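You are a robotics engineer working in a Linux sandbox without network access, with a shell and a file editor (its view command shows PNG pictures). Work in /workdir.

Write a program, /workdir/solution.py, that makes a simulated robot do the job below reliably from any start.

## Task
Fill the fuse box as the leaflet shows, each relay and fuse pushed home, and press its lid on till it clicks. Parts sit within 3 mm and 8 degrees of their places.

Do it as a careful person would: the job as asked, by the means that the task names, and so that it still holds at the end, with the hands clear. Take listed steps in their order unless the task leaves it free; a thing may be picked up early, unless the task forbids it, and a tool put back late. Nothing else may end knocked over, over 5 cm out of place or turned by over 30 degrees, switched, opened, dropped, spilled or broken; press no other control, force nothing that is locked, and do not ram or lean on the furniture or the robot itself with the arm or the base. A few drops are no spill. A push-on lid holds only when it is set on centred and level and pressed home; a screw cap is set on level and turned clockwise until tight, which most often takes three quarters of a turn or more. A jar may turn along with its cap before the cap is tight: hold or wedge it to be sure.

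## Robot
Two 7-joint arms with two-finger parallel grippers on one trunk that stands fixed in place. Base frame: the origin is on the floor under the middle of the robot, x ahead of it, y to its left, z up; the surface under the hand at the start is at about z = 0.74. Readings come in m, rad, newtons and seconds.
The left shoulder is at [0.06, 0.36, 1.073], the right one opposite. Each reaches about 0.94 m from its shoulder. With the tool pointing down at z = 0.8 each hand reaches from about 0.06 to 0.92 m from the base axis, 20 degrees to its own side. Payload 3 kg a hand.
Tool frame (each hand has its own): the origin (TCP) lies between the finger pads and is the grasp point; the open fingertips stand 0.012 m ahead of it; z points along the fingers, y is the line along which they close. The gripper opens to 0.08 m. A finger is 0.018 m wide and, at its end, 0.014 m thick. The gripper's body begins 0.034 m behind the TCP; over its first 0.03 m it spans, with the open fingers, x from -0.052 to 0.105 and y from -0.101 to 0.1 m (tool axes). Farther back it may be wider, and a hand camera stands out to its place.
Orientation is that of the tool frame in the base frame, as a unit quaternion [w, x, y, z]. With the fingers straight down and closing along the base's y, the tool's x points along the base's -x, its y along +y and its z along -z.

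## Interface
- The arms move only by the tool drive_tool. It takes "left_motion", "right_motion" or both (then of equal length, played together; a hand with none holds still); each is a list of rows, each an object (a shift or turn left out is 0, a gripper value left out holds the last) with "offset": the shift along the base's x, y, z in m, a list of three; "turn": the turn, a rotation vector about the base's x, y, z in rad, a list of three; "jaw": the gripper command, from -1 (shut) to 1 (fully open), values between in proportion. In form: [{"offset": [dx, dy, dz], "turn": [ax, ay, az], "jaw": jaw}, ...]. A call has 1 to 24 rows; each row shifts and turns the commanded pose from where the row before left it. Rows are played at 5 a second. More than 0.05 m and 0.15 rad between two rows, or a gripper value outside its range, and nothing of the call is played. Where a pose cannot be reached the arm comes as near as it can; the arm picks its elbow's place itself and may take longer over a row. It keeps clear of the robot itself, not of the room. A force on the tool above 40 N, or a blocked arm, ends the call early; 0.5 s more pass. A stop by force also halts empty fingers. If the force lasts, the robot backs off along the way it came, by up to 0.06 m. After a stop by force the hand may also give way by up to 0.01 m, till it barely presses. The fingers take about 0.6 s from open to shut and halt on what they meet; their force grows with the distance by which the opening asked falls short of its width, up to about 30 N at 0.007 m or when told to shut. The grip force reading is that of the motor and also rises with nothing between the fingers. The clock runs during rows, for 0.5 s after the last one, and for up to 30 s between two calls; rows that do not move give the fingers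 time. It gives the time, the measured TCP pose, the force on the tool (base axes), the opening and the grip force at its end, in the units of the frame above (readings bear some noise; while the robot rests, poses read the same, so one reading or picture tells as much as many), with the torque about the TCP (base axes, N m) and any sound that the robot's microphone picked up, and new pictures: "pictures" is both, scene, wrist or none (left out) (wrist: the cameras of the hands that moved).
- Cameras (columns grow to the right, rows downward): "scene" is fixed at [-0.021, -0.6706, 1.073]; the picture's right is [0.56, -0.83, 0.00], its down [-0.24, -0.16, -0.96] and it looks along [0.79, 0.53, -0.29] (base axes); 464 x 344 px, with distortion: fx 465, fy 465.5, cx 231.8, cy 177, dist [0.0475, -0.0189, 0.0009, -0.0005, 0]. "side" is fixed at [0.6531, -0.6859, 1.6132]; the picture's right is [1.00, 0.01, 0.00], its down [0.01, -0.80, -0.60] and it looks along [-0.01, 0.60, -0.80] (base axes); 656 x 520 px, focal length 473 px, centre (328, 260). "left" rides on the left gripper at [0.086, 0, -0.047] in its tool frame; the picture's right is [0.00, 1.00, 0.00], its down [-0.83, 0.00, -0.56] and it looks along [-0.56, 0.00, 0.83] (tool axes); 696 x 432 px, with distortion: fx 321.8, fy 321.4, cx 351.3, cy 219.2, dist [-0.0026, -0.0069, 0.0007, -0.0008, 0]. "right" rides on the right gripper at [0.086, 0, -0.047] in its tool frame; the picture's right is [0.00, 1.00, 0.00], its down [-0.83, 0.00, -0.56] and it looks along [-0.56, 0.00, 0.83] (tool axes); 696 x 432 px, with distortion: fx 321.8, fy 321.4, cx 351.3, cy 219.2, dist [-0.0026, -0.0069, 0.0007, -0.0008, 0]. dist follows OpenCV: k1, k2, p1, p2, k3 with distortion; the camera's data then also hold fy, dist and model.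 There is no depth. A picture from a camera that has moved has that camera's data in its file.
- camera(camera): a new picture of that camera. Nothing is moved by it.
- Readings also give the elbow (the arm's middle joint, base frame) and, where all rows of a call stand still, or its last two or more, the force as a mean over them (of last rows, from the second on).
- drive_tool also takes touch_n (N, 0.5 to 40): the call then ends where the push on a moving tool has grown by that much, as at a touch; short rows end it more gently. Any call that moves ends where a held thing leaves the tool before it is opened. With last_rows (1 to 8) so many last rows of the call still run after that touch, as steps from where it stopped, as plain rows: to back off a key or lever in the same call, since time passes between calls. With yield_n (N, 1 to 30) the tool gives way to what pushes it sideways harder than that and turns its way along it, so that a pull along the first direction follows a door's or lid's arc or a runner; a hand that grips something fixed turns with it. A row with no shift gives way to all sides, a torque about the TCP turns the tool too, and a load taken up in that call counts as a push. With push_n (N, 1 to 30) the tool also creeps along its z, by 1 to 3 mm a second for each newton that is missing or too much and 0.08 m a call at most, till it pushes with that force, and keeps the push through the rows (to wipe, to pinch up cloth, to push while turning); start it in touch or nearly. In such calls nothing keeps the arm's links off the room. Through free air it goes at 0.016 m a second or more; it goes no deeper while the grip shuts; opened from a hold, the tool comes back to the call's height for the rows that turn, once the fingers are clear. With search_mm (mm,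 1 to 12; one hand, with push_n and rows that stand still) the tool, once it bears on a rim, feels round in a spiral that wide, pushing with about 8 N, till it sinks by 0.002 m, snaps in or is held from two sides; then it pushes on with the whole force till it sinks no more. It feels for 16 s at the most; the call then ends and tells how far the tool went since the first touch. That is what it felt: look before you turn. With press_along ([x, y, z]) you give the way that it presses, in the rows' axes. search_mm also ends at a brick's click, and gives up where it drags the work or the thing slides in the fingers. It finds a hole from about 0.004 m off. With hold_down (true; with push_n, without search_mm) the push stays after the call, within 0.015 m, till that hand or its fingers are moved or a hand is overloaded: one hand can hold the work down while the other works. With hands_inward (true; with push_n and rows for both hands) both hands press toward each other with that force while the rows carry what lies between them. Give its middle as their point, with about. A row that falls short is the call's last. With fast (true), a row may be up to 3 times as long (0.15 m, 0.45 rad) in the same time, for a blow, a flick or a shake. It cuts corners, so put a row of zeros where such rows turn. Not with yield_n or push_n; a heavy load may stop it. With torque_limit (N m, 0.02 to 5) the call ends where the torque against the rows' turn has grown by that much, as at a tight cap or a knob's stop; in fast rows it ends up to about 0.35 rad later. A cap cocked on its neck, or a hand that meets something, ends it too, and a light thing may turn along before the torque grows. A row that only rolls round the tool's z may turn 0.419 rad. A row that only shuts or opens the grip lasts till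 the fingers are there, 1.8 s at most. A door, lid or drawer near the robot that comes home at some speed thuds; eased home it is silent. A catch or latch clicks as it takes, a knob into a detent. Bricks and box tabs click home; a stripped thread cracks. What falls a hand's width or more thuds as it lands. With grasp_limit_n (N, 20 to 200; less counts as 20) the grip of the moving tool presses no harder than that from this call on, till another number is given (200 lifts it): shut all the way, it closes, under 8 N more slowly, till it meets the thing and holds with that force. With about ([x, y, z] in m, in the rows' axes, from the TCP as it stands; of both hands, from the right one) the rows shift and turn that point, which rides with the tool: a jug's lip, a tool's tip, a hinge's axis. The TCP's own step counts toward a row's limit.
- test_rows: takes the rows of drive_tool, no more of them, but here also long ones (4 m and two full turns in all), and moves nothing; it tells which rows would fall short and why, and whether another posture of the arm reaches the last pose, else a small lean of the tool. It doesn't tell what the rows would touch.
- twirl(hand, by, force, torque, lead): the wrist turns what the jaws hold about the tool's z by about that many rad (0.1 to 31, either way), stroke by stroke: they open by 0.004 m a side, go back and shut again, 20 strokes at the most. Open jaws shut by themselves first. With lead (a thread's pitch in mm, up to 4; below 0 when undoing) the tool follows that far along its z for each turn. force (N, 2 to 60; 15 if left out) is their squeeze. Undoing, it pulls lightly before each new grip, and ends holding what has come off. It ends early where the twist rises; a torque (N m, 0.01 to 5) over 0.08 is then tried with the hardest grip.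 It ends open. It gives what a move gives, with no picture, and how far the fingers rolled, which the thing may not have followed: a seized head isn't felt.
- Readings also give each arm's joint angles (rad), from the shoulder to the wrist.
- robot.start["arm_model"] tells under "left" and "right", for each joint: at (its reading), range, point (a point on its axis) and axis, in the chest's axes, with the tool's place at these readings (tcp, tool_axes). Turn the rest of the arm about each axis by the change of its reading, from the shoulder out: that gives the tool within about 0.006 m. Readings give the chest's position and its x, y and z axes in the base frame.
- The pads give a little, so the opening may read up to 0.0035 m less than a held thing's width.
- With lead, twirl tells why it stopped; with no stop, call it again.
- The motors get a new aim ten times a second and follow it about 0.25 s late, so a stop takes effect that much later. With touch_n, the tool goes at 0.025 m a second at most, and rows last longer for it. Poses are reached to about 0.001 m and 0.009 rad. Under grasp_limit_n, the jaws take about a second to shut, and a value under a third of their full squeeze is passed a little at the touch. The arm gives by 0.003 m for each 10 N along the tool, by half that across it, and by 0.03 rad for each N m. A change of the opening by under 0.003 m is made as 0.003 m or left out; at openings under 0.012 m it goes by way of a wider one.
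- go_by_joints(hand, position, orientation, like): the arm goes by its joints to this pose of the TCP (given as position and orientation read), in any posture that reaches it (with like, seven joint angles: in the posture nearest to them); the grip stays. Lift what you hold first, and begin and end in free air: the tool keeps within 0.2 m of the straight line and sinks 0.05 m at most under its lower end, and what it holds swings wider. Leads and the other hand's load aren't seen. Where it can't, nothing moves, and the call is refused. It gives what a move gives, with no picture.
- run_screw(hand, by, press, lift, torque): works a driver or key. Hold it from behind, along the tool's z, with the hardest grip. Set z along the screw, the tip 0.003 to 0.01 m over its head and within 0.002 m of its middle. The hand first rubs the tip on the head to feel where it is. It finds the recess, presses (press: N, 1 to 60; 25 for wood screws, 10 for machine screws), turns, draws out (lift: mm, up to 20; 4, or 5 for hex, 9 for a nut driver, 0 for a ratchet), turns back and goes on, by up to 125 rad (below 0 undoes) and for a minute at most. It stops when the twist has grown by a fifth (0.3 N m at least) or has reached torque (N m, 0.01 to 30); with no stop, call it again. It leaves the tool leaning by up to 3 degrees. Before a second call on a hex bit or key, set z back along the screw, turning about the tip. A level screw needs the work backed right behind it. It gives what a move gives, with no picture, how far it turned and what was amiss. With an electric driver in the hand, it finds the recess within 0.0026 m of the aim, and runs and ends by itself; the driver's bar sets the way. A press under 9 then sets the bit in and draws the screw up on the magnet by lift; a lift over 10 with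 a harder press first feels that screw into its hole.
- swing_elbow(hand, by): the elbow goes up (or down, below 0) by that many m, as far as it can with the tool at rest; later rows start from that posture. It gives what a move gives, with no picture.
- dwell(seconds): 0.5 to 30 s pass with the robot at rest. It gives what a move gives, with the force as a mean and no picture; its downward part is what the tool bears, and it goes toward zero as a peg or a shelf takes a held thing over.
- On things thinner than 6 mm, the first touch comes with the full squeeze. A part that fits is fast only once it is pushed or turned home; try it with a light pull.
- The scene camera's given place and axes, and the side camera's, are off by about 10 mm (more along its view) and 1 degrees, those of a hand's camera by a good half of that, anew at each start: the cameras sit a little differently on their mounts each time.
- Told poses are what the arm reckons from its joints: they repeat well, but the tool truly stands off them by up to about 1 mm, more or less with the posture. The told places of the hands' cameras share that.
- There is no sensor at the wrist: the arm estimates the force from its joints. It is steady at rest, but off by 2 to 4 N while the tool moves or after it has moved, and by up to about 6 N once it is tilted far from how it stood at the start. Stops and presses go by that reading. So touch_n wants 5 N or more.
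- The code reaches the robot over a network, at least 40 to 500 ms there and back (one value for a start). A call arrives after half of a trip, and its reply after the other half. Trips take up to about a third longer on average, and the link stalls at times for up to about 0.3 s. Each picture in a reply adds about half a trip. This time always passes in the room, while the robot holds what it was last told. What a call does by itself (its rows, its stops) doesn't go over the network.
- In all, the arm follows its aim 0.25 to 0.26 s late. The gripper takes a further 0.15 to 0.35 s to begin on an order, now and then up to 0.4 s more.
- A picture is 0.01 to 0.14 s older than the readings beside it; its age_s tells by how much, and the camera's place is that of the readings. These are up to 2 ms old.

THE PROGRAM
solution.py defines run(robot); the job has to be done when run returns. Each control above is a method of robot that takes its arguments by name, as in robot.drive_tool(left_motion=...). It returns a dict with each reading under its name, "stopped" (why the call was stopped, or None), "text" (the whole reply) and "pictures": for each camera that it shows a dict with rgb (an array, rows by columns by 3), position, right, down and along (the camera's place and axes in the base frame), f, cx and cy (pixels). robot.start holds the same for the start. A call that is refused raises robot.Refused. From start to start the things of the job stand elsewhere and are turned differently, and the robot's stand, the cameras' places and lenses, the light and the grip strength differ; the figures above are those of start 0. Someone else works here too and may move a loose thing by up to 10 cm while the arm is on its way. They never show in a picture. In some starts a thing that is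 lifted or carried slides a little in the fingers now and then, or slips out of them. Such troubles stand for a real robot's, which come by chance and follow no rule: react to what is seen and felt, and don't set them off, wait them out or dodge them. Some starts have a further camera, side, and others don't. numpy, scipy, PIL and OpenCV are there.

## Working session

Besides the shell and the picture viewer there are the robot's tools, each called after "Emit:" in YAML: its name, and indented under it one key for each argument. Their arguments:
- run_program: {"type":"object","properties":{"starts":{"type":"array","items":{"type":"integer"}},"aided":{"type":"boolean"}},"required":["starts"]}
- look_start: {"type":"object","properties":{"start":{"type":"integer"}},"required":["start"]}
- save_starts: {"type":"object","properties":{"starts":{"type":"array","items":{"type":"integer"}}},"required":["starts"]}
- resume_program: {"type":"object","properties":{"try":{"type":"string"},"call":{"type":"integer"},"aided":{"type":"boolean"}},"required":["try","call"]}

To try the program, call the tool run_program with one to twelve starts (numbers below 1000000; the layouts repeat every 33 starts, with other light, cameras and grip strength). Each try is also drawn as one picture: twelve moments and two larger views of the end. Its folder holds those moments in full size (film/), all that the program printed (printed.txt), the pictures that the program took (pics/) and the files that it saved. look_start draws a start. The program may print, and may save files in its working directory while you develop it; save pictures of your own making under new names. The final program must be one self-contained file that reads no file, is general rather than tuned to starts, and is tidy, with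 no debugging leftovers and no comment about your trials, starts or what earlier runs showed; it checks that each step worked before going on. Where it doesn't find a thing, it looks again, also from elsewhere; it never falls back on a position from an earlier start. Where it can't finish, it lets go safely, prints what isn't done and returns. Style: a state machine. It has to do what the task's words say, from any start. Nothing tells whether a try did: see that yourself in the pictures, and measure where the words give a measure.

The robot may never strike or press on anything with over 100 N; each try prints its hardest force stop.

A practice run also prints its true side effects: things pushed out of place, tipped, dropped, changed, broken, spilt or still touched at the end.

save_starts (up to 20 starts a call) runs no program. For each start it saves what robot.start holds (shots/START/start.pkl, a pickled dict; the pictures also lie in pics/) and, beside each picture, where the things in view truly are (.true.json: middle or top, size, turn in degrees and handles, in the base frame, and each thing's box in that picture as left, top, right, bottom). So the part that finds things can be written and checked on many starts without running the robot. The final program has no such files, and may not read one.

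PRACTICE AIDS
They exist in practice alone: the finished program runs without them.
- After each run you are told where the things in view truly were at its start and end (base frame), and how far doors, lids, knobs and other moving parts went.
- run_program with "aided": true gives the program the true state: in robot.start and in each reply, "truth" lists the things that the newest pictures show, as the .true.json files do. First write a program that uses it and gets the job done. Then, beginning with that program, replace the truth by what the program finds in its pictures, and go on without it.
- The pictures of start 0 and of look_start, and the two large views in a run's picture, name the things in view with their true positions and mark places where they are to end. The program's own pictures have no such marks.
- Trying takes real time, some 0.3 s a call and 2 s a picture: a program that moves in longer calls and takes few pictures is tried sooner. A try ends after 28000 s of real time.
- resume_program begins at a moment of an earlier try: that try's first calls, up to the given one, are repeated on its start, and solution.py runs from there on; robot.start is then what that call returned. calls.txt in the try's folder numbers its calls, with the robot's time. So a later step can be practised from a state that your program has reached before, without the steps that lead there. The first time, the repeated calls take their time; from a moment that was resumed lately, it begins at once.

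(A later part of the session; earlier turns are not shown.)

```bash
cd /workdir && cat src/e_find.py src/f_arms.py
```

```text
# -------------------------------------------------------- finding the parts

@dataclass(eq=False)
class Part:
    kind: Kind
    colour: str
    pose: Pose
    score: float
    views: list = field(default_factory=list)   # pictures that show it where it lies now
    awkward: bool = False                       # whether it has to be moved before the box fills up
    just_found: bool = False

    @property
    def middle(self):
        return self.pose.of(self.kind.middle)

    @property
    def bulk(self):
        return self.kind.bulk.at(self.pose)

    def suits(self, socket):
        return self.kind is socket.kind and self.colour == socket.colour


def housing_shade(kind, pose, sights):
    """Hue, saturation and brightness of the face of a housing that points up most."""
    axis = np.abs(pose.R[2]).argmax()
    face = np.array(list(itertools.product(np.linspace(-0.38, 0.38, 5), repeat=3)))
    face[:, axis] = 0.5 * np.sign(pose.R[2, axis])
    points = pose.of(kind.middle + np.unique(face, axis=0) * kind.size)
    return shade(np.median(np.vstack([sample(view.colour, view.project(points)) for view, _ in sights]), 0))


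def colour_of(kind, pose, sights):
    hue, _, light = housing_shade(kind, pose, sights)
    if kind is SQUARE:
        return "black" if light < 95 else "grey"
    return min({s.colour for s in SOCKETS if s.kind is kind}, key=lambda c: abs(wrap(hue - HUES[c][0], 360)))


def fit_part(kind, colour, place, views, bench, screen, stances, anchor=None, level=0.0):
    """The best explanation as one kind of part of what lies at a place, on something that is about
    level above the mat. The anchor is the point of the part that is taken to be there; the middle
    of its housing if left out."""
    sights = clearest(views, screen, place, 3)
    shape, colours = kind.shape, kind.colours(colour)
    uneven = (PLATES + HOLDERS).at(bench)
    tilted = level > 0 or uneven.distances(place).min() < 32 * MM
    spreads = [(2, 2, 2.5, 8, 8, 8), (1.5, 1.5, 1.5, 5, 5, 5)] if tilted else [(2, 2, 0.7, 0, 0, 8)]
    if level > 0:
        spreads.insert(0, (3, 3, 5, 14, 14, 10))
    best = Part(kind, colour, Pose(place), 0.0)
    for stance in stances if sights else ():
        resting = kind.resting(stance)
        if anchor is not None:
            resting = resting.moved(-resting.of(anchor) * (1, 1, 0))
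        ground = vec(*place[:2], bench.p[2] + (level or 3 * MM * tilted))
        for _, pose in sweep(shape, colours, resting, ground, sights, 9 * MM, np.arange(0, 360, 15) * DEG)[:3]:
            for spread in spreads:
                pose = align(shape, colours, pose, sights, Pose(pose.of(kind.middle)), mm_and_degrees(spread))
            score = agreement(shape, colours, pose, sights)[0] - (0 if stance in kind.stances else 0.05)
            solid = kind.bulk[:1] if level else kind.bulk
            sunk = -solid.at(pose).gaps(uneven + (MAT + BOX).at(bench)).min()
            score -= 0.05 * max(sunk / MM - 3, 0)
            if not tilted:
                pose = pose.moved(EZ * (bench.p[2] + resting.p[2] - pose.p[2]))
            if score > best.score:
                best = Part(kind, colour_of(kind, pose, sights), pose, score, [view for view, _ in sights])
    return best


def find_again(part, view, bench, screen):
    """A better fit of a part with the help of a close view, or None if it is not there any more."""
    kind, sights = part.kind, [with_hand(view, screen)]
    colours = kind.colours(part.colour)
    pose = align(kind.shape, colours, part.pose, sights, Pose(part.middle), mm_and_degrees((1.5, 1.5, 1, 3, 3, 5)))
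    unmoved = (agreement(kind.shape, colours, pose, sights)[0] > 0.55
               and np.linalg.norm(pose.of(kind.middle) - part.middle) < 3 * MM)
    level = part.bulk.corners()[..., 2].min() - bench.p[2]
    for stances, least in (([stance_of(part.pose)], 0.7), (STANCES, 0.55)):
        seen = fit_part(kind, part.colour, part.middle, [view] + (part.views if unmoved else []), bench, screen,
                        stances, level=level if level > 10 * MM else 0.0)
        if seen.score > least and seen.colour == part.colour:
            return seen
    return None


def between_pads(kind, held):
    """A part's pose in the hand once the closing fingers have turned and centred it."""
    across = np.abs(held.R[1]).argmax()
    axis = np.cross(held.R[:, across] * np.sign(held.R[1, across]), EY)
    axes = rot(unit(axis) * math.asin(min(np.linalg.norm(axis), 1))) @ held.R
    middle = kind.middle - EZ * kind.contact_mm * MM / 2 * (across == 2)
    return Pose(held.of(middle) * (1, 0, 1) - axes @ middle, axes)


def width_between_pads(kind, held):
    return np.abs(held.R[1]) @ kind.size


def as_felt(kind, held, opening):
    """The pose in the hand, given a quarter turn if the opening shows that the other sides are gripped."""
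    turned = held @ flat_pose(0, 0, 0, 90 * DEG)
    misfits = [abs(width_between_pads(kind, pose) - PAD_GIVE - opening) for pose in (held, turned)]
    return turned if misfits[1] < min(misfits[0] - 0.1 * MM, 1.5 * MM) else held


def fit_held(part, held, view, spread):
    """The pose in the hand that a picture shows, and how well it shows it."""
    shape, colours = part.kind.shape, part.kind.colours(part.colour)
    sights = [(view, fingers(view.opening + 1.5 * MM).at(view.tool))]
    frame = Pose((view.tool @ held).of(part.kind.middle), view.tool.R)
    pose = align(shape, colours, view.tool @ held, sights, frame, mm_and_degrees(spread))
    return view.tool.inv() @ pose, agreement(shape, colours, pose, sights)[0]


def fit_offered(part, expected, view, giver, opening):
    """The pose of a part in the other hand, from a picture that looks onto its head.
    It is centred between that hand's fingers, so only their depth on it is in doubt."""
    shape, colours = part.kind.shape, part.kind.colours(part.colour)
    sights = [(view, (fingers(opening) + PALM).at(giver) + fingers(view.opening).at(view.tool))]
    frame = Pose(expected.of(part.kind.middle), giver.R)
    pose = align(shape, colours, expected, sights, frame, mm_and_degrees((0.4, 0.3, 2, 0.5, 0.5, 0.5)))
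    log('offer score %.2f' % agreement(shape, colours, pose, sights)[0])  #dev
    return pose if agreement(shape, colours, pose, sights)[0] > 0.4 else expected


def candidates(views, bench, screen, xs, ys, wanted, any_stance, level):
    """Fits of the wanted sockets' parts to whatever has their colours in a stretch of the bench."""
    found = []
    for kind in KINDS:
        colours = sorted({"dull" if kind is SQUARE else s.colour for s in wanted if s.kind is kind})
        if not colours:
            continue
        height = kind.size.min() / 2 + 3 * MM
        grid = level_grid(bench, xs, ys, level + height, 2.5 * MM)
        votes = vote(views, screen, grid, colours + ["brass"] * (kind is SQUARE))
        if level:
            borne = np.array([screen.distances(row - EZ * height).min(1) < 8 * MM for row in grid])
            votes = {colour: values * borne for colour, values in votes.items()}
        seeds = [(colour, place, None) for colour in colours
                 for place in peaks(votes[colour], grid, kind.size.max() * 0.8, 0.3, 3 if level else 7)]
        if kind is SQUARE:
            seeds += [("dull", place, -EZ * 6 * MM)
                      for place in peaks(votes["brass"], grid, 16 * MM, 0.12, 4 if level else 12)]
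        stances = STANCES if any_stance else kind.stances
        found += [fit_part(kind, colour, place, views, bench, screen, stances, anchor, level)
                  for colour, place, anchor in seeds]
    return found


def lacking(sockets, parts):
    """The sockets that are left over when each part is given to one that it suits."""
    sockets = list(sockets)
    for part in parts:
        suited = [socket for socket in sockets if part.suits(socket)]
        if suited:
            sockets.remove(suited[0])
    return sockets


def find_parts(views, bench, screen, xs, ys, sockets, known):
    """Parts for those sockets that none of the known parts is for. What is found is masked for
    the next search, which brings out close neighbours. The last one also looks on top of things."""
    parts = []
    for least, any_stance, levels in ((0.66, False, [0]), (0.66, True, [0]), (0.55, True, [0, 19, 35, 50, 62, 74])):
        wanted = lacking(sockets, known + parts)
        if not wanted:
            break
        taken = Blocks.join(part.bulk for part in known + parts)
        found = [part for level in levels
                 for part in candidates(views, bench, screen + taken, xs, ys, wanted, any_stance, level * MM)]
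        for part in sorted(found, key=lambda part: -part.score):
            if (part.score > least and part.bulk.gaps(taken).min() > -3 * MM
                    and screen.distances(part.middle).min() > 0):
                taken += part.bulk
                if any(part.suits(socket) for socket in lacking(sockets, known + parts)):
                    parts.append(part)
    return parts


def find_leaflet(views, bench, screen):
    """The middle of the leaflet's lower edge, or None."""
    grid = level_grid(bench, (0.1, 0.42), (-0.5, 0.65), 0, 4 * MM)
    votes = vote(views, screen, grid, ("pale", "mat"))
    score, pose = best_placement(votes["pale"] - votes["mat"], grid, Blocks.from_mm((0, 16, -210, 210, -1, 1)),
                                 Blocks.from_mm((-16, 6, -250, 250, -1, 1)), np.arange(-30, 30.1, 1.5) * DEG)
    return pose if score > 0.7 else None


def rough_lid(views, bench, screen):
    """The lid's place on the mat to about a centimetre, or None."""
    grid = level_grid(bench, (-0.35, 0.46), (-0.62, 0.62), 20 * MM, 5 * MM)
    votes = vote(views, screen, grid, ("smoke", "mat"))
    footprint = LID.blocks[:1].at(Pose(-EZ * 20 * MM))
    score, pose = best_placement(votes["smoke"] - votes["mat"], grid, footprint, footprint.grown(25 * MM),
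                                 np.arange(-90, 90, 4) * DEG)
    return pose.moved(-EZ * 20 * MM) if score > 0.5 else None


def fit_lid(pose, views, screen, spreads):
    """The lid's pose near a given one, and how well the pictures show it there."""
    sights, colours = clearest(views, screen, pose.of(EZ * LID_TOP), 4), ["smoke"] * len(LID.blocks)
    for spread in spreads:
        pose = align(LID, colours, pose, sights, Pose(pose.of(EZ * LID_TOP)), mm_and_degrees(spread))
    return pose, agreement(LID, colours, pose, sights)[0]


def lid_still_at(pose, view):
    """Whether a close view shows the lid's handle where it was."""
    sights = [with_hand(view, NO_BLOCKS)]
    seen = align(HANDLE, ["dark"], pose, sights, Pose(pose.of(EZ * LID_TOP)), mm_and_degrees((3, 3, 0.3, 0, 0, 2)))
    log('lid near', agreement(HANDLE, ["dark"], seen, sights)[0], (seen.p - pose.p) / MM, (seen.yaw - pose.yaw) / DEG)  #dev
    return agreement(HANDLE, ["dark"], seen, sights)[0] > 0.4 and np.linalg.norm(seen.p - pose.p) < 3.5 * MM


def find_lid(views, bench, screen, fallen_at=None):
    """The lid's pose, or None. Where it has fallen, it may lie askew on top of other things."""
    fits = [(None, 0.36)]
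    rough = rough_lid(views, bench, screen + PLATES.at(bench))
    if rough:
        fits.append(fit_lid(rough, views, screen, ((8, 8, 1, 0, 0, 4), (3, 3, 0.3, 0, 0, 2))))
    if fallen_at:
        random = np.random.default_rng(0)
        for height in np.tile((LID_SEAT, LID_SEAT + 9 * MM, 20 * MM, 60 * MM, 75 * MM), 6):
            guess = flat_pose(*fallen_at.p[:2], bench.p[2] + height, fallen_at.yaw)
            guess = guess.nudged(random.standard_normal(6) * mm_and_degrees((10, 10, 0, 6, 6, 3)))
            fits.append(fit_lid(guess, views, screen, ((12, 12, 8, 7, 7, 5), (5, 5, 4, 3, 3, 2), (2, 2, 2, 1, 1, 1))))
    return max(fits, key=lambda fit: fit[1])[0]


# --------------------------------------------------------------- the arms

SHOULDER = {hand: vec(0.06, 0.36 * SIDE[hand], 1.073) for hand in HANDS}
FULL_OPENING = 0.08
EASY_POSTURE = [-0.4, -0.35, -0.2, 2.7, -0.1, 0.8, -0.9]


def arm_state(hand, pose):
    """Distance from shoulder to wrist, and the last joint's angle, at a tool pose."""
    away = pose.into(SHOULDER[hand]) + EZ * 0.207
    stretch = math.hypot(math.hypot(away[0], away[1]) - 0.088, away[2])
    roll = wrap(SIDE[hand] * math.atan2(away[1], away[0]) + 45 * DEG) - 45 * DEG
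    return stretch, roll


def in_reach(hand, pose, slack=0.0):
    stretch, roll = arm_state(hand, pose)
    return 0.28 < stretch < 0.705 - slack and abs(roll + 46 * DEG) < 149 * DEG - 10 * slack


def lean_and_yaw(hand, pose):
    """A tool's axes as a lean from straight down and a yaw inside the wrist's range."""
    axis = np.cross(-EZ, pose.R[:, 2])
    lean = unit(axis) * math.atan2(np.linalg.norm(axis), -pose.R[2, 2])
    yaw = Pose(R=rot(-lean) @ pose.R @ pointing_down().T).yaw
    away = pose.p - SHOULDER[hand]
    middle = math.atan2(away[1], away[0]) - SIDE[hand] * 45 * DEG
    return lean, middle + wrap(yaw - middle)


def glide(hand, start, end, step=0.045, turn=0.135):
    """Poses from start (left out) to end, never turning through the wrist's stop."""
    (lean0, yaw0), (lean1, yaw1) = lean_and_yaw(hand, start), lean_and_yaw(hand, end)
    if np.linalg.norm(rotvec_of(end.R @ start.R.T)) < 20 * DEG:
        yaw1 = yaw0 + wrap(yaw1 - yaw0)
    lean0, lean1 = rot(-EZ * yaw0) @ lean0, rot(-EZ * yaw1) @ lean1
    swing = math.hypot(np.linalg.norm(lean1 - lean0), yaw1 - yaw0) * 1.05
    count = max(1, math.ceil(max(np.linalg.norm(end.p - start.p) / step, swing / turn)))
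    while True:
        poses = [Pose(start.p + (end.p - start.p) * t,
                      rot(EZ * (yaw0 + (yaw1 - yaw0) * t)) @ rot(lean0 + (lean1 - lean0) * t) @ pointing_down())
                 for t in np.arange(1, count + 1) / count]
        if all(np.linalg.norm(rotvec_of(b.R @ a.R.T)) < 0.148 for a, b in zip([start] + poses, poses)):
            return poses
        count += 1


class Interrupted(Exception):
    """A move through free air did not get to its end."""


class FellShort(Interrupted):
    """The end of a move was out of reach."""


class Arms:
    """The robot's controls, in the frame that the calibrated cameras measure in."""

    def __init__(self, robot):
        self.robot, self.reading = robot, robot.start
        self.mounting = {hand: (TOLD_MOUNT, TOLD_MOUNT, np.zeros(3)) for hand in HANDS}
        self.bias = {hand: np.zeros(3) for hand in HANDS}
        self.ordered = {hand: self.told(hand) for hand in HANDS}
        self.clicks = 0

    def told(self, hand):
        w, x, y, z = self.reading[hand + "_orientation"]
        return Pose(self.reading[hand + "_position"], Rotation.from_quat([x, y, z, w]).as_matrix())

    def pose(self, hand):
        return self.told(hand).moved(self.bias[hand])

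    def aim(self, hand):
        return self.ordered[hand].moved(self.bias[hand])

    def opening(self, hand):
        return self.reading[hand + "_gripper_width"]

    def force(self, hand):
        return np.array(self.reading[hand + "_force"], float)

    def look(self, hand):
        picture = self.robot.camera(camera=hand)["pictures"][hand]
        view = View(picture, hand, self.opening(hand)).place(*self.mounting[hand])
        self.bias[hand] = view.tool.p - self.told(hand).p
        return view

    def play(self, motions, **options):
        self.reading = self.robot.drive_tool(**{hand + "_motion": rows for hand, rows in motions.items()}, **options)
        heard = str(self.reading.get("heard", ""))
        self.clicks += "snap" in heard or "click" in heard
        return self.reading["stopped"]

    def follow(self, paths, opening=None, step=0.045, **options):
        """Leads each hand through its list of poses. Returns why it stopped early, if it did."""
        motions = {}
        for hand, path in paths.items():
            stops = [self.aim(hand)] + path
            poses = stops[:1] + [pose for a, b in zip(stops, stops[1:]) for pose in glide(hand, a, b, step)]
            motions[hand] = [{"offset": (b.p - a.p).tolist(), "turn": rotvec_of(b.R @ a.R.T).tolist()}
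                             for a, b in zip(poses, poses[1:])]
            if opening is not None:
                motions[hand][0]["jaw"] = jaw_command(opening)
        length = max(len(rows) for rows in motions.values())
        motions = {hand: rows + [{}] * (length - len(rows)) for hand, rows in motions.items()}
        stopped = None
        for first in range(0, length, 24):
            stopped = stopped or self.play({h: rows[first:first + 24] for h, rows in motions.items()}, **options)
        for hand, path in paths.items():
            there = self.is_at(hand, path[-1]) and not stopped and "push_n" not in options
            self.ordered[hand] = path[-1].moved(-self.bias[hand]) if there else self.told(hand)
        return stopped

    def is_at(self, hand, pose):
        return np.linalg.norm(self.pose(hand).p - pose.p) < 25 * MM

    def go(self, hand, *path, **options):
        stopped = self.follow({hand: list(path)}, **options)
        if stopped:
            raise Interrupted(stopped)
        if not self.is_at(hand, path[-1]):
            raise FellShort

    def rise(self, hand, height, **options):
        self.go(hand, self.aim(hand).moved(EZ * height), **options)

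    def settle(self, hand, goal, point=EZ * TIP):
        """Goes to a pose, and makes up for the arm's error till a point in the hand is where it belongs."""
        self.go(hand, goal)
        for _ in range(3):
            miss = goal.of(point) - self.pose(hand).of(point)
            if np.linalg.norm(miss * (1, 1, 0.4)) < 0.6 * MM:
                break
            self.go(hand, self.aim(hand).moved(miss))

    def feel(self, hand, shift, force):
        """Moves slowly by a shift, unless the tool meets something. Tells whether it did."""
        return bool(self.follow({hand: [self.aim(hand).moved(shift)]}, step=3 * MM, touch_n=force))

    def feel_in(self, hand):
        """Feels round with the held part for the socket under it and pushes it in. Tells whether it snapped."""
        clicks = self.clicks
        self.play({hand: [{}] * 5}, push_n=30, search_mm=5, press_along=[0, 0, -1])
        self.ordered[hand] = self.told(hand)
        return self.clicks > clicks

    def push_down(self, hand, travel):
        """Pushes on step by step till there is a click, or a firm resistance. Tells whether it clicked."""
        clicks = self.clicks
        for _ in range(math.ceil(travel / (2.5 * MM))):
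            stopped = self.follow({hand: [self.aim(hand).moved(-EZ * 2.5 * MM)]}, step=1.3 * MM)
            if stopped or self.clicks > clicks or self.force(hand)[2] > 32:
                break
        self.follow({hand: [self.pose(hand)]})
        return self.clicks > clicks

    def pull_free(self, hand, weight=0.0):
        """Draws a held thing up in small steps, and tells whether it came. One that is stuck
        is put back, since the box would come along with it."""
        start = self.aim(hand)
        for _ in range(5):
            self.follow({hand: [self.aim(hand).moved(EZ * 3 * MM)]})
            if self.force(hand)[2] < -4.5 - weight:
                self.follow({hand: [start]})
                return False
        return True

    def joints(self, hand):
        return self.reading[hand + "_joint angles"]

    def unwind(self, hand, goal):
        """Goes to a pose by the joints, which brings the elbow back up. The way has to be free."""
        goal = goal.moved(-self.bias[hand])
        x, y, z, w = Rotation.from_matrix(goal.R).as_quat().tolist()
        try:
            self.reading = self.robot.go_by_joints(hand=hand, position=goal.p.tolist(), orientation=[w, x, y, z],
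                                                   like=EASY_POSTURE)
        except self.robot.Refused as refusal:  #dev
            say('REFUSED', refusal)  #dev
        except self.robot.Refused:
            return
        self.ordered[hand] = self.told(hand)
        log('unwind', hand, self.reading[hand + "_joint angles"], (self.told(hand).p - goal.p) / MM, self.reading['stopped'])  #dev

    def set_opening(self, hand, opening):
        self.play({hand: [{"jaw": jaw_command(opening)}]})
        return self.opening(hand)


def jaw_command(opening):
    return float(np.clip(2 * opening / FULL_OPENING - 1, -1, 1))


def aimed_at(target, axes, distance):
    """The tool pose with these axes whose camera has the target a little above its middle."""
    sight = TOLD_MOUNT.of(vec(0, -0.09, 1) * distance)
    return Pose(target - axes @ sight, axes)


def pulled_in(hand, pose):
    """The pose, brought toward the shoulder as far as the arm's reach demands."""
    while arm_state(hand, pose)[0] > 0.68:
        pose = pose.moved(unit((SHOULDER[hand] - pose.p) * (1, 1, 0)) * 0.01)
    return pose
```

```bash
cd /workdir && cat src/g_plan.py
```

```text
# ---------------------------------------------------------------- planning

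class Scene:
    """What is known to stand on the bench."""

    def __init__(self, deck):
        self.deck, self.leaflet, self.lid = deck, None, None
        self.loose, self.seated = [], {}

    @property
    def bench(self):
        return self.deck @ Pose(-EZ * DECK_HEIGHT)

    @property
    def floor(self):
        return self.deck.p[2] - DECK_HEIGHT

    def screen(self, lid=True):
        """The large things, behind which a part may be hidden."""
        blocks = (BOX + HOLDERS + CORNERS + BINS).at(self.bench)
        if self.leaflet:
            blocks += LEAFLET.at(self.leaflet)
        if self.lid and lid:
            blocks += LID.blocks.at(self.lid).grown(4 * MM)
        return Blocks.join([blocks] + [part.bulk for part in self.seated.values()])

    def in_time_seated(self, kind):
        """What will stand on the deck by the end of the leaflet's step for a kind of part."""
        return Blocks.join(socket.kind.bulk.at(self.deck @ socket.place) for socket in SOCKETS
                           if KINDS.index(socket.kind) <= KINDS.index(kind))

    def lid_on_seat(self):
        lid = self.bench.inv() @ self.lid
        return np.all(np.abs(lid.p - EZ * LID_SEAT) < 3 * MM) and abs(wrap(lid.yaw, math.pi)) < 2 * DEG

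    def parts_but(self, part):
        return Blocks.join(other.bulk for other in self.loose if other is not part)

    def obstacles(self, but=None, lid=True):
        blocks = self.screen(lid) + (MAT + PLATES + BOLTS).at(self.bench) + self.parts_but(but)
        return blocks + LEAFLET.at(self.leaflet).grown(8 * MM) if self.leaflet else blocks


@dataclass
class Grasp:
    hand: str
    pose: Pose       # of the tool
    width: float     # of the thing between the fingers
    opening: float   # of the fingers on their way in
    direct: bool     # whether the other hand can take the part over from it
    cost: float
    end: Pose = None  # of the tool, once a thing is dragged clear or the lid is on


def upright(obstacles):
    """The obstacles without the mat."""
    return obstacles[obstacles.halves.max(1) < MAT.halves.max()]


def clearance(pose, obstacles, inner, outer=None):
    """The least gap between a hand and the obstacles; the palm is to keep a little farther off."""
    return (fingers(inner, outer) + PALM.grown(2.5 * MM)).at(pose).gaps(obstacles).min()


def reaches(hand, pose, rise=0.06, slack=0.0):
    return pose.p[1] * SIDE[hand] > -0.26 and all(in_reach(hand, pose.moved(EZ * up), slack) for up in (0, rise))


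def tool_axes(closing, ahead):
    closing = unit(closing)
    ahead = unit(ahead - closing * (ahead @ closing))
    return np.array([np.cross(closing, ahead), closing, ahead]).T


def direct_poses(kind, pose):
    """Grasps from above, by the sides of the housing's foot, with the camera over the contacts."""
    up = np.abs(pose.R[2]).argmax()
    if up == 2 or abs(pose.R[2, up]) < math.cos(12 * DEG):
        return
    top = pose.R[:, up] * np.sign(pose.R[2, up])
    axes = tool_axes(np.cross(top, pose.R[:, 2]), -top)
    deepest = min(kind.size[up] - 2.2 * MM, 21 * MM)
    for less in vec(0, 1, 2) * MM:
        place = pose.of(EZ * kind.giver_mm * MM) + top * (kind.size[up] / 2 - deepest + less + TIP)
        yield less / MM, Pose(place, axes), kind.size[1 - up], 0.0


def other_poses(kind, pose, dearest):
    """All sorts of grasps of a part, each as (cost, tool pose, width, further room it needs)."""
    size, up = kind.size, np.abs(pose.R[2]).argmax()
    top = pose.R[:, up] * np.sign(pose.R[2, up])
    for across in (axis for axis in range(3) if axis != up):
        along, middle = 3 - up - across, pose.of(kind.middle)
        width, least_bite, handicap = size[across], min(7 * MM, size[up] - 4 * MM), 0
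        if across == 2:
            middle = middle - pose.R[:, 2] * kind.contact_mm * MM / 2
            width, least_bite, handicap = width + kind.contact_mm * MM, size[up] / 2 + 1.5 * MM, 4
        deepest = min(size[up] - 2.2 * MM, 21 * MM)
        bites = np.linspace(deepest, least_bite, 1 + math.ceil(max(deepest - least_bite, 0) / (2.5 * MM)))
        for sign, pitch, skew, roll, slide in itertools.product(
                (1, -1), (0, 15, -15, -30, -42, -52), range(-44, 45, 11), (0, 12, -12), (0, 0.25, -0.25)):
            cost = handicap + abs(pitch) / 12 + abs(skew) / 5 + abs(roll) / 2.5 + abs(slide) * 10
            if skew and roll or abs(skew) > 15 and slide or cost > dearest:
                continue
            axes = rot(top * skew * DEG) @ tool_axes(sign * pose.R[:, across], -top)
            axes = axes @ rot(EY * -pitch * DEG) @ rot(EX * roll * DEG)
            sunk = TIP * math.cos(pitch * DEG) + 9 * MM * abs(math.sin(pitch * DEG))
            sunk -= width / 2 * abs(math.sin(roll * DEG))
            room = (width * (1 / math.cos(skew * DEG) - 1) + size[up] * abs(math.sin(roll * DEG))
                    + min(size[along], 19 * MM) * abs(math.tan(skew * DEG)))
            for bite in bites:
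                place = middle + pose.R[:, along] * slide * size[along] + top * (size[up] / 2 - bite + sunk)
                yield cost + 4 * (deepest - bite) / deepest, Pose(place, axes), width, room


def cheapest_grasp(poses, hands, obstacles, direct):
    """The best of the grasps that a hand reaches without touching anything else, or None."""
    best = None
    for cost, pose, width, room in sorted(poses, key=lambda item: item[0]):
        if best and cost >= best.cost:
            break
        able = [hand for hand in hands if reaches(hand, pose)]
        for margin in vec(6, 4, 2.5) * MM if able else ():
            opening = min(width + room + 2 * margin, FULL_OPENING)
            gap = clearance(pose, obstacles, width, opening)
            if gap > 1 * MM and opening > width + room + 4 * MM:
                hand = min(able, key=lambda h: arm_state(h, pose)[0])
                total = cost + (6 - margin / MM) * 0.7 + 2 * max(2 - gap / MM, 0)
                if best is None or total < best.cost:
                    best = Grasp(hand, pose, width, opening, direct, total)
                break
    return best


def inserting_axes(hand, deck):
    """The fingers close from front to back, and the camera stands on the hand's own side."""
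    return pointing_down(deck.yaw - SIDE[hand] * 90 * DEG)


def givers_for(socket, deck):
    """The hands whose fellow reaches a socket."""
    place = deck.of(socket.place.p + EZ * 22 * MM)
    return [OTHER[hand] for hand in HANDS if reaches(hand, Pose(place, inserting_axes(hand, deck)), 0.07)]


def plan_pick(part, givers, obstacles, dearest):
    """A grasp from which the part can be handed over, else one by which it can be moved, else None."""
    kind, near = part.kind, obstacles[obstacles.distances(part.middle) < 0.3]
    return (cheapest_grasp(direct_poses(kind, part.pose), givers, near, True)
            or cheapest_grasp(other_poses(kind, part.pose, dearest), HANDS, near, False))


def hand_blocks(pose, opening, load):
    return Blocks.join([fingers(opening), PALM, load]).at(pose)


def plan_route(hand, start, goal, opening, load, obstacles, deck):
    """Poses from one place in free air to another: straight if that is clear, else higher, else by the front."""
    best = (-np.inf, None)
    ends = min(hand_blocks(pose, opening, load).gaps(obstacles).min() for pose in (start, goal))
    for by_front, lift in itertools.product((False, True), (None, 0.0, 0.05, 0.12)):
        level = max(start.p[2], goal.p[2]) + (lift or 0)
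        first, last = (Pose((*pose.p[:2], level), pose.R) for pose in (start, goal))
        front = vec(max(deck.p[0] - 0.12, 0.5), np.clip((start.p[1] + goal.p[1]) / 2, -0.35, 0.35), level)
        path = [first, *([Pose(front, start.R), Pose(front, goal.R)] if by_front else []), last, goal]
        path = [goal] if lift is None else path
        path = [b for a, b in zip([start] + path, path)
                if np.linalg.norm(b.p - a.p) > 0.1 * MM or not np.allclose(a.R, b.R, atol=1e-3)] or [goal]
        poses = [pose for a, b in zip([start] + path, path) for pose in glide(hand, a, b, 0.025)]
        gap = Blocks.join(hand_blocks(pose, opening, load) for pose in poses).gaps(obstacles).min()
        gap -= max(max(arm_state(hand, pose)[0] for pose in poses) - 0.715, 0)
        if gap >= min(20 * MM, ends - 1 * MM):
            return path
        best = max(best, (gap, path), key=lambda item: item[0])
    return best[1]


def laid_on(floor, kind, pose):
    """The pose in which a part comes to rest on a level surface, on the face that is nearest to lying flat."""
    up = np.abs(pose.R[2]).argmax()
    axis = np.cross(pose.R[:, up] * np.sign(pose.R[2, up]), EZ)
    axes = rot(unit(axis) * math.asin(min(np.linalg.norm(axis), 1))) @ pose.R
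    level = Pose(pose.of(kind.middle) - axes @ kind.middle, axes)
    return level.moved(EZ * (floor - kind.bulk.at(level).corners()[..., 2].min()))


def plan_put_down(hand, tool, part, held, opening, givers, scene):
    """A tool pose that lays a held part on a free spot from which a giver can take it directly.
    A part that is held upright is leant over, so that it tips onto its side."""
    kind, standing = part.kind, upright(scene.obstacles(part))
    axes = laid_on(0, kind, tool @ held).R
    grip = Pose(R=pointing_down(0, -55 * DEG) if abs(axes[2, 2]) > 0.5 else axes @ held.R.T)
    lowest = min(kind.bulk.at(grip @ held).corners()[..., 2].min(),
                 hand_blocks(grip, opening, NO_BLOCKS).corners()[..., 2].min() - 1 * MM)
    options, yaw = [], lean_and_yaw(hand, tool)[1]
    for x, y, turn in itertools.product(np.arange(-0.27, -0.13, 0.025), np.arange(-0.3, 0.31, 0.03), range(0, 360, 20)):
        pose = flat_pose(scene.deck.p[0] + x, y, scene.floor - lowest, turn * DEG) @ grip
        if reaches(hand, pose):
            cost = np.linalg.norm(pose.p - tool.p) + 0.04 * abs(lean_and_yaw(hand, pose)[1] - yaw) + 1.5 * abs(x + 0.2)
            options.append((cost + (not well_placed(hand, pose)), pose))
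    options = [pose for _, pose in sorted(options, key=lambda item: item[0])]
    for room, pose in itertools.product((30 * MM, 15 * MM, 5 * MM), options):
        laid = laid_on(scene.floor, kind, pose @ held)
        if standing.distances(laid.of(kind.middle)).min() < room + 20 * MM:
            continue
        picks = [pick for _, pick, _, _ in direct_poses(kind, laid)][:1]
        if (all(any(reaches(giver, pick) and well_placed(giver, pick) for giver in givers)
                and clearance(pick, standing, 0.045) > room / 3 for pick in picks)
                and clearance(pose, standing, opening) > room / 3):
            return pose
    return max(options, key=lambda pose: clearance(pose, standing, opening))


def well_placed(hand, pose):
    """Whether the wrist is well away from its stops and from the trunk."""
    stretch, roll = arm_state(hand, pose)
    return 0.3 < stretch < 0.68 and -165 * DEG < roll < 70 * DEG and pose.of(-EZ * 0.2)[0] > 0.28


def plan_handover(giver, kind, held, deck):
    """Poses of the giver and the taker, and the part's pose in the taker's hand; None if they would touch."""
    taker, side = OTHER[giver], SIDE[giver]
    place = vec(max(deck.p[0] - 0.16, 0.46), 0.05 * side, deck.p[2] + 0.09)
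    offer = Pose(place, rot(-EX * side * 45 * DEG) @ pointing_down(-side * 90 * DEG))
    giving = (fingers(width_between_pads(kind, held)) + PALM).at(offer)
    options = []
    for higher, choice in itertools.product((0, 1.5, 3, 4.5), kind.equals(held)):
        grip = Pose(EZ * (kind.taker_mm + higher) * MM, tool_axes(EX, -EZ))
        take = offer @ choice @ grip
        gap = (fingers(kind.size[0], kind.size[0] + 8 * MM) + PALM).at(take).gaps(giving).min()
        if gap > 0.5 * MM and well_placed(taker, take) and take.R[2, 2] < -0.4:
            cost = higher + 2 * abs(choice.R[1, 0]) + abs(arm_state(taker, take)[1] + 30 * DEG)
            options.append((cost, (offer, take, grip.inv())))
    return min(options, key=lambda item: item[0])[1] if options else None


def presses(spot, obstacles):
    """Ways to rest the shut fingertips, or one tip of the open hand, on a spot; the plainest first."""
    choices = itertools.product((0, 1, -1), range(-54, 37, 9), (0, 10, -10, 20, -20), range(0, 360, 10))
    for cost, finger, pitch, roll, yaw in sorted((3 * abs(c[0]) + abs(c[1]) / 12 + abs(c[2]) / 5, *c) for c in choices):
        axes, opening = pointing_down(yaw * DEG, pitch * DEG) @ rot(EX * roll * DEG), FULL_OPENING * abs(finger)
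        aside = finger * (opening / 2 + 7 * MM) + np.sign(roll) * (7 if finger else 14) * MM
        pose = Pose(spot - axes @ vec(9 * MM * np.sign(pitch), aside, TIP), axes)
        able = [hand for hand in HANDS if reaches(hand, pose, slack=0.005)]
        if able and clearance(pose, obstacles, opening) > 1.5 * MM:
            yield from (Grasp(hand, pose, 0, opening, False, 20 + cost) for hand in able)


def plan_drag(blocks, moves, obstacles, eased):
    """How a fingertip, pressed on a thing, draws it to where it can be grasped; or None.
    The moves are (spot, shift, turn), the best first; eased tells whether a motion is of use."""
    standing, ways = upright(obstacles), {}
    now = min(blocks.gaps(standing).min(), 2 * MM)
    for rub, (spot, shift, turn) in itertools.product((1 * MM, 5 * MM), moves):
        steps = [flat_pose(*spot + shift * t, turn * t) @ Pose(-spot) for t in np.linspace(1, 0, 8, endpoint=False)]
        if any(blocks.at(step).gaps(standing).min() < now - rub for step in steps) or not eased(steps[0]):
            continue
        if tuple(spot) not in ways:
            ways[tuple(spot)] = list(itertools.islice(presses(spot, obstacles + blocks.at(Pose(-EZ * 4 * MM))), 150))
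        for way in ways[tuple(spot)]:
            flat = way.opening == 0 and way.pose.R[2, 2] < -0.98
            if (flat or not turn) and all(reaches(way.hand, step @ way.pose, slack=0.005) and
                                          clearance(step @ way.pose, obstacles, way.opening) > 1.5 * MM for step in steps):
                return replace(way, end=steps[0] @ way.pose)
    return None


def plan_part_drag(part, obstacles, floor):
    kind, near = part.kind, obstacles[obstacles.distances(part.middle) < 0.5]
    roomy = near.grown(vec(3, 3, 0) * MM)
    up = np.abs(part.pose.R[2]).argmax()
    spot = part.middle + part.pose.R[:, up] * np.sign(part.pose.R[2, up]) * kind.size[up] / 2
    moves = [(spot, rot(EZ * heading * DEG)[:, 0] * far, turn * DEG) for far, turn, heading in itertools.product(
        (0.02, 0.04, 0.065, 0.095, 0.13, 0.18), (0, 40, -40), range(0, 360, 15)) if heading % 30 == 0 or not turn]

    def eased(motion):
        moved = replace(part, pose=laid_on(floor, kind, motion @ part.pose))
        return moved.bulk.gaps(upright(near)).min() > 6 * MM and plan_pick(moved, HANDS, roomy, dearest=5)

    def way_home(move):
        return min(np.linalg.norm(spot + move[1] - SHOULDER[hand]) for hand in HANDS)

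    onward = sorted((move for move in moves if not move[2] and np.linalg.norm(move[1]) < 0.1), key=way_home)
    return plan_drag(part.bulk, moves, near, eased) or plan_drag(part.bulk, onward, near, lambda motion: True)


def handle_grips():
    """Grasps of the lid's handle in the lid's frame, the plainest first. Leaning the hand, taking the
    handle near one end, or taking it by its two ends are all ways to reach farther."""
    choices = [(abs(pitch) + abs(aside) + 45 * (turn % 180 == 0), turn, pitch, aside) for turn, pitch, aside
               in itertools.product(range(0, 360, 90), range(-36, 25, 4), (0, 12, -12, 23, -23))
               if turn % 180 or not aside]
    for _, turn, pitch, aside in sorted(choices):
        sunk = TIP * math.cos(pitch * DEG) + 9 * MM * abs(math.sin(pitch * DEG))
        yield Pose((0, aside * MM, LID_TOP + 3 * MM + sunk), pointing_down(turn * DEG, pitch * DEG))


HANDLE_GRIPS = list(handle_grips())


def plan_lid_grasp(lid, scene, slack):
    """A grasp of the lid's handle, which ends at the tool pose that seats the lid on the box; or None."""
    obstacles = scene.obstacles(lid=False)
    for grip, hand in itertools.product(HANDLE_GRIPS, HANDS):
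        take, width = lid @ grip, 2 * np.abs(grip.R[:, 1]) @ LID.blocks.halves[1]
        opening = min(width + 20 * MM, FULL_OPENING)
        if (reaches(hand, take, 0.1, slack)
                and clearance(take, obstacles + LID.blocks[:1].at(lid), width, opening) > 2 * MM):
            for give in (scene.bench @ flat_pose(0, 0, LID_SEAT, turn) @ grip for turn in (0, math.pi)):
                if reaches(hand, give, 0.07, slack) and clearance(give, obstacles, width, opening) > 5 * MM:
                    return Grasp(hand, take, width, opening, True, 0, give)
    return None


def plan_lid_drag(scene, eased, toward):
    """A drag of the lid, from near its edge and straight away from its middle, to the pose nearest to a point
    that eased accepts. The lid lags behind the fingertip, so a little less of the way has to do as well."""
    lid, moves = scene.lid, []
    for far, heading in itertools.product(np.arange(0.03, 0.15, 0.01), range(0, 360, 15)):
        way = rot(EZ * heading * DEG)[:, 0]
        inset = np.min((LID.blocks.halves[0, :2] - 22 * MM) / np.maximum(np.abs(way[:2]), 1e-6))
        moves.append((lid.of(way * inset + EZ * LID_TOP), lid.R @ way * far, 0))
    moves.sort(key=lambda move: np.linalg.norm(lid.p + move[1] - toward))
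    return plan_drag(LID.blocks.at(lid), moves, scene.obstacles(lid=False),
                     lambda motion: eased((motion @ lid).moved(-unit(motion.p) * 12 * MM)) and eased(motion @ lid))


def plan_lid_fetch(scene):
    """A grasp of the lid well within reach, else a drag toward the robot, else any grasp; or None."""
    shoulder = min(SHOULDER.values(), key=lambda point: np.linalg.norm(scene.lid.p - point))
    nearer = np.linalg.norm(scene.lid.p - shoulder) - 0.02
    return (plan_lid_grasp(scene.lid, scene, 0.02)
            or plan_lid_drag(scene, lambda lid: np.linalg.norm(lid.p - shoulder) < nearer, shoulder)
            or plan_lid_grasp(scene.lid, scene, 0.0)
            or plan_lid_drag(scene, lambda lid: plan_lid_grasp(lid, scene, 0.005), scene.lid.p))
```

```bash
cd /workdir && sed -n 1,300p src/h_job.py
```

```text
# ------------------------------------------------------- the state machine

class State(Enum):
    FIND_BOX = auto()
    CALIBRATE = auto()
    SURVEY = auto()
    CHOOSE = auto()
    SEARCH = auto()
    MAKE_ROOM = auto()
    APPROACH = auto()
    DRAG = auto()
    PICK = auto()
    PUT_DOWN = auto()
    HAND_OVER = auto()
    INSERT = auto()
    PRESS_PART = auto()
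    FIND_LID = auto()
    TAKE_LID = auto()
    SET_LID = auto()
    PRESS_LID = auto()
    RECOVER = auto()
    LEAVE = auto()
    DONE = auto()


HOVER = 0.06
EMPTY = 5 * MM          # fingers that shut to less than this hold nothing
PLAIN_GRASP = 8         # the cost up to which a grasp is preferred to dragging the part clear
PARKED = {hand: Pose((0.37, 0.6 * SIDE[hand], 0.98), pointing_down(-SIDE[hand] * 20 * DEG)) for hand in HANDS}
WHOLE_BENCH = (-0.35, 0.44), (-0.6, 0.6)
NEAR_STANDS = [(-0.22, 0.33, 0.3, 0, 0), (-0.02, 0.36, 0.28, -90, -25), (-0.02, 0.1, 0.28, -90, -25),
               (-0.24, 0.13, 0.26, 0, -20)]
FAR_STANDS = [(0.05, 0.3, 0.25, 0, 0), (0.1, 0.45, 0.25, -45, 0)]


class Job:
    """Each state is a method of the same name that does one step, checks it and names the next state."""

    def __init__(self, robot):
        self.arms, self.scene = Arms(robot), None
        self.views, self.tries, self.given_up = [], Counter(), set()
        self.socket = self.part = self.grasp = None     # the work in hand; no part means the lid
        self.holder = self.held = None                  # which hand holds it, and its pose in that hand
        self.lost_at = self.lid_left_at = None
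        self.surveyed = self.lid_on = False

    def run(self):
        state = State.FIND_BOX
        while state is not State.DONE:
            log('==', state.name, self.arms.reading['clock'], self.socket)  #dev
            checkpoint(self, state)  #dev
            try:
                state = getattr(self, state.name.lower())()
            except (Interrupted, self.arms.robot.Refused, ValueError):
                if not issubclass(sys.exc_info()[0], Interrupted): say(traceback.format_exc())  #dev
                say('INT', state.name, NCALL[0], str(sys.exc_info()[1]).split('): ')[-1][:18].replace('the held thing lef', 'slip') or 'short')  #dev
                state = State.DONE if state is State.LEAVE and not self.again("leave", 2) else State.RECOVER
        self.report()

    def again(self, what, limit):
        """Counts a try at something and tells whether it is still within the limit."""
        self.tries[what] += 1
        return self.tries[what] <= limit

    def report(self):
        missing = [str(socket) for socket in SOCKETS if not self.scene or socket not in self.scene.seated]
        undone = [f"the {name} is not in" for name in missing] + ["the lid is not on"] * (not self.lid_on)
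        print("Not done: " + "; ".join(undone) if undone else "All parts are pushed home and the lid is on.")

    # Moving about

    def load(self, hand):
        if hand != self.holder:
            return NO_BLOCKS
        return (self.part.kind.bulk if self.part else LID.blocks).at(self.held)

    def travel(self, hand, goal, opening=None):
        other = OTHER[hand]
        obstacles = (self.scene.obstacles(self.part if self.holder else None)
                     + hand_blocks(self.arms.aim(other), self.arms.opening(other), self.load(other)))
        widest = max(self.arms.opening(hand), opening or 0)
        route = plan_route(hand, self.arms.aim(hand), goal, widest, self.load(hand), obstacles, self.scene.deck)
        self.arms.go(hand, *route, opening=opening)
        if self.holder and self.arms.opening(self.holder) < EMPTY:
            raise Interrupted("the hand is empty")

    def park(self, hand):
        if np.linalg.norm(self.arms.aim(hand).p - PARKED[hand].p) > 0.02:
            self.travel(hand, PARKED[hand])
        if abs(self.arms.joints(hand)[2]) > 0.8:
            self.arms.unwind(hand, PARKED[hand])

    def send(self, hand, goal, opening=None):
        """Takes a hand somewhere once the other one is out of the way. An upper arm
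        that has wound itself round is first unwound at its own parking place."""
        self.park(OTHER[hand])
        if not -1.3 < self.arms.joints(hand)[2] < (2.0 if hand == self.holder else 1.4):
            log('WOUND', NCALL[0])  #dev
            self.park(hand)
        self.travel(hand, goal, opening)

    def descend(self, grasp, beyond=0.0):
        """Lowers a hand gently onto a grasp. Tells how far above it the hand has ended."""
        hand = grasp.hand
        self.send(hand, grasp.pose.moved(EZ * (HOVER - 15 * MM)), grasp.opening)
        self.arms.settle(hand, grasp.pose.moved(EZ * 27 * MM))
        self.arms.feel(hand, EZ * (grasp.pose.p[2] - beyond - self.arms.pose(hand).p[2]), 6)
        log('descend', (self.arms.pose(hand).p - grasp.pose.p) / MM, self.arms.reading['stopped'])  #dev
        return self.arms.pose(hand).p[2] - grasp.pose.p[2]

    def let_go(self, opening):
        hand, self.holder = self.holder, None
        self.arms.set_opening(hand, opening)
        self.arms.rise(hand, HOVER)

    def press(self, hand, spot):
        """Presses on a spot with the shut fingertips. Tells whether that clicked, and how high the spot then is."""
        pose = Pose(spot + EZ * TIP, inserting_axes(hand, self.scene.deck))
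        self.descend(Grasp(hand, pose, 0, 0, False, 0), 4 * MM)
        clicked = self.arms.push_down(hand, 25 * MM)
        height = self.arms.pose(hand).p[2] - pose.p[2]
        self.arms.rise(hand, HOVER)
        say('PRESS', clicked, round(height / MM, 1))  #dev
        return clicked, height

    # Looking about

    def look_from(self, hand, pose, opening=None):
        with suppress(FellShort):
            self.arms.go(hand, pulled_in(hand, pose), opening=opening)
        self.views.append(self.arms.look(hand))
        return self.views[-1]

    def look_over(self, hand, stands):
        """Pictures from above, each with the camera at (x, y, z) from the deck and the tool at (yaw, pitch)."""
        for x, y, z, yaw, pitch in stands:
            axes = pointing_down(yaw * SIDE[hand] * DEG, pitch * DEG)
            self.look_from(hand, Pose(self.scene.deck.p + vec(x, y * SIDE[hand], z) - axes @ TOLD_MOUNT.p, axes))

    def look_round(self, target, distance):
        """Pictures of a place from three sides."""
        hand = min(HANDS, key=lambda h: np.linalg.norm(target - SHOULDER[h]))
        self.views, obstacles = [], self.scene.obstacles()
        for yaw, pitch in ((0, -15), (-70, -10), (45, -5)):
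            pose = pulled_in(hand, aimed_at(target, pointing_down(SIDE[hand] * yaw * DEG, pitch * DEG), distance))
            pose.p[0] = max(pose.p[0], 0.36)
            while clearance(pose, obstacles, FULL_OPENING) < 0.02:
                pose = pose.moved(vec(-0.01, 0, 0.005))
            with suppress(FellShort):
                self.send(hand, pose, FULL_OPENING)
            self.views.append(self.arms.look(hand))

    def look_everywhere(self):
        self.views = []
        for hand in HANDS:
            self.send(hand, PARKED[hand], FULL_OPENING)
            self.look_over(hand, NEAR_STANDS + FAR_STANDS + [(-0.15, 0.05, 0.25, -30, -5), (-0.28, 0.2, 0.28, 0, -30)])

    def find_box(self):
        if not self.again("box", 3):
            return State.LEAVE
        pitch, yaw = ((12, 25), (0, 35), (20, 10))[self.tries["box"] - 1]
        self.arms.follow({hand: [Pose((0.42, 0.2 * SIDE[hand], 1.06), pointing_down(-SIDE[hand] * yaw * DEG, pitch * DEG))]
                          for hand in HANDS})
        self.views = [self.arms.look(hand) for hand in HANDS]
        score, _, deck = max((rough_box(view, (0.63, 0, 0.79), (0.15, 0.25)) for view in self.views), key=lambda m: m[0])
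        self.scene = Scene(deck)
        log('box', score, deck.p)  #dev
        return State.CALIBRATE if score > 0.12 else State.FIND_BOX

    def calibrate(self):
        """Each hand looks over its half of the bench, and at the box from five sides."""
        rough, solved = self.scene.deck, {}
        self.arms.follow({hand: [PARKED[hand]] for hand in HANDS})
        for hand in HANDS:
            side, sightings = SIDE[hand], []
            self.look_over(hand, NEAR_STANDS)
            for yaw, pitch, roll, opening in ((0, 5, 0, 0.08), (40, -15, 0, 0.05), (-45, -10, -20, 0.05),
                                              (-90, 10, 0, 0.08), (-90, -20, 0, 0.08)):
                axes = pointing_down(yaw * side * DEG, pitch * DEG) @ rot(EX * roll * side * DEG)
                view = self.look_from(hand, aimed_at(rough.p, axes, 0.21), opening)
                _, guess, deck = rough_box(view, rough.p, (0.04, 0.04))
                camera = camera_over_deck(view, guess)
                if camera:
                    sightings.append((view, camera))
            self.arms.go(hand, self.arms.aim(hand).moved(EZ * 0.05), PARKED[hand])
            if len(sightings) < 3:
                return State.FIND_BOX
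            solved[hand] = solve_mount(sightings, deck)
        decks = [deck for _, _, deck in solved.values()]
        self.scene = Scene(flat_pose(*np.mean([deck.p for deck in decks], 0), np.mean([deck.yaw for deck in decks])))
        for hand, (told_mount, mount, deck) in solved.items():
            self.arms.mounting[hand] = told_mount, mount, self.scene.deck.p - deck.p
            self.arms.bias[hand] = self.scene.deck.p - deck.p
        for view in self.views:
            view.place(*self.arms.mounting[view.hand])
        log('deck', self.scene.deck.p, self.scene.deck.yaw, self.arms.bias)  #dev
        return State.SURVEY

    def survey(self):
        scene = self.scene
        self.look_over("right", FAR_STANDS)
        scene.leaflet = find_leaflet(self.views, scene.bench, scene.screen())
        if not scene.leaflet and self.again("leaflet", 1):
            self.look_everywhere()
            return State.SURVEY
        scene.lid = find_lid(self.views, scene.bench, scene.screen(lid=False))
        self.note_parts(*WHOLE_BENCH)
        self.surveyed = True
        log('parts', len(scene.loose), scene.leaflet is not None, scene.lid is not None, sum(p.awkward for p in scene.loose))  #dev
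        return State.CHOOSE

    def note_parts(self, xs, ys):
        """Adds the lacking parts that the newest pictures show to the scene."""
        scene = self.scene
        found = find_parts(self.views, scene.bench, scene.screen(), xs, ys, self.open_sockets(), scene.loose)
        scene.loose += found
        for part in found:
            part.awkward = not plan_pick(part, HANDS, scene.obstacles(part) + scene.in_time_seated(part.kind), PLAIN_GRASP)
        return found

    def search(self):
        """Looks for lacking parts: round the place where one was last seen, or else everywhere."""
        if self.lost_at is None:
            self.look_everywhere()
            found = self.note_parts(*WHOLE_BENCH)
        else:
            self.look_round(self.lost_at, 0.28)
            x, y, _ = self.scene.bench.into(self.lost_at)
            found = self.note_parts((max(x - 0.22, WHOLE_BENCH[0][0]), x + 0.22), (y - 0.22, y + 0.22))
        for part in found:
            part.just_found = True
        (log if len(found) == 1 and found[0].score > 0.66 and found[0].middle[2] < 0.762 else say)('FOUND', NCALL[0], self.lost_at is None, [(p.colour, p.kind.name[:3], round(float(p.score), 2), (p.middle / MM).round().astype(int).tolist(), p.pose.R[2].round(1).tolist()) for p in found])  #dev
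        for view in self.views: keep('search', self, found[0].pose if found else None, view)  #dev
        self.lost_at = None
        return State.CHOOSE

    # The parts

    def open_sockets(self):
        return [socket for socket in SOCKETS if socket not in self.scene.seated and socket not in self.given_up]

    def givers(self, part):
        return givers_for(next(socket for socket in self.open_sockets() if part.suits(socket)), self.scene.deck)

    def plan(self, parts):
        """The part that is easiest to get at, and how: by a plain grasp, by a drag, or by any grasp."""
        scene = self.scene

        def pick(part, dearest):
            fumbled = self.tries["pick", part] >= 2 and dearest == PLAIN_GRASP
            return None if fumbled else plan_pick(part, self.givers(part), scene.obstacles(part), dearest)

        for planner in (lambda part: pick(part, PLAIN_GRASP),
                        lambda part: plan_part_drag(part, scene.obstacles(part), scene.floor),
                        lambda part: pick(part, math.inf)):
            options = [(part, grasp) for part in parts if (grasp := planner(part))]
            if options:
                return min(options, key=lambda option: option[1].cost + 10 * (not option[1].direct))
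        return parts[0], None

    def choose(self):
        """Takes up the leaflet's next socket; but first the parts that a fuller box would shut in."""
        sockets = self.open_sockets()
        if not sockets:
            self.part = None
            return State.LEAVE if self.given_up else State.FIND_LID
        self.socket = sockets[0]
        wanted = [part for part in self.scene.loose if any(part.suits(socket) for socket in sockets)]
        parts = [part for part in wanted if part.awkward]
        if not (parts and self.again("clearing", 40)):
            parts = [part for part in wanted if part.suits(self.socket)]
            if not (self.again(self.socket, 14) and (parts or self.again(("search", self.socket), 2))):
                self.given_up.add(self.socket)
                return State.CHOOSE
        if not parts:
            return State.SEARCH
        self.part, self.grasp = self.plan(parts)
        return State.APPROACH if self.grasp else State.MAKE_ROOM

    def make_room(self):
        """No hand gets at the part, so what lies next to it is moved away."""
        scene, middle = self.scene, self.part.middle
        say('ROOM', self.part.colour, self.part.kind.name)  #dev

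        def lid_distance(lid):
            return LID.blocks.at(lid).distances(middle).min()

        if scene.lid and 0.015 < lid_distance(scene.lid) < 0.1 and self.again(("lid from", self.part), 1):
            self.grasp = plan_lid_drag(scene, lambda lid: lid_distance(lid) > lid_distance(scene.lid) + 0.05, scene.lid.p)
            if self.grasp:
                self.part = None
                return State.DRAG
        neighbours = [part for part in scene.loose if np.linalg.norm(part.middle - middle) < 0.09
                      and not part.awkward and part is not self.part]
        if neighbours and self.again(("room for", self.part), 3):
            min(neighbours, key=lambda part: np.linalg.norm(part.middle - middle)).awkward = True
        elif self.part.awkward:
```

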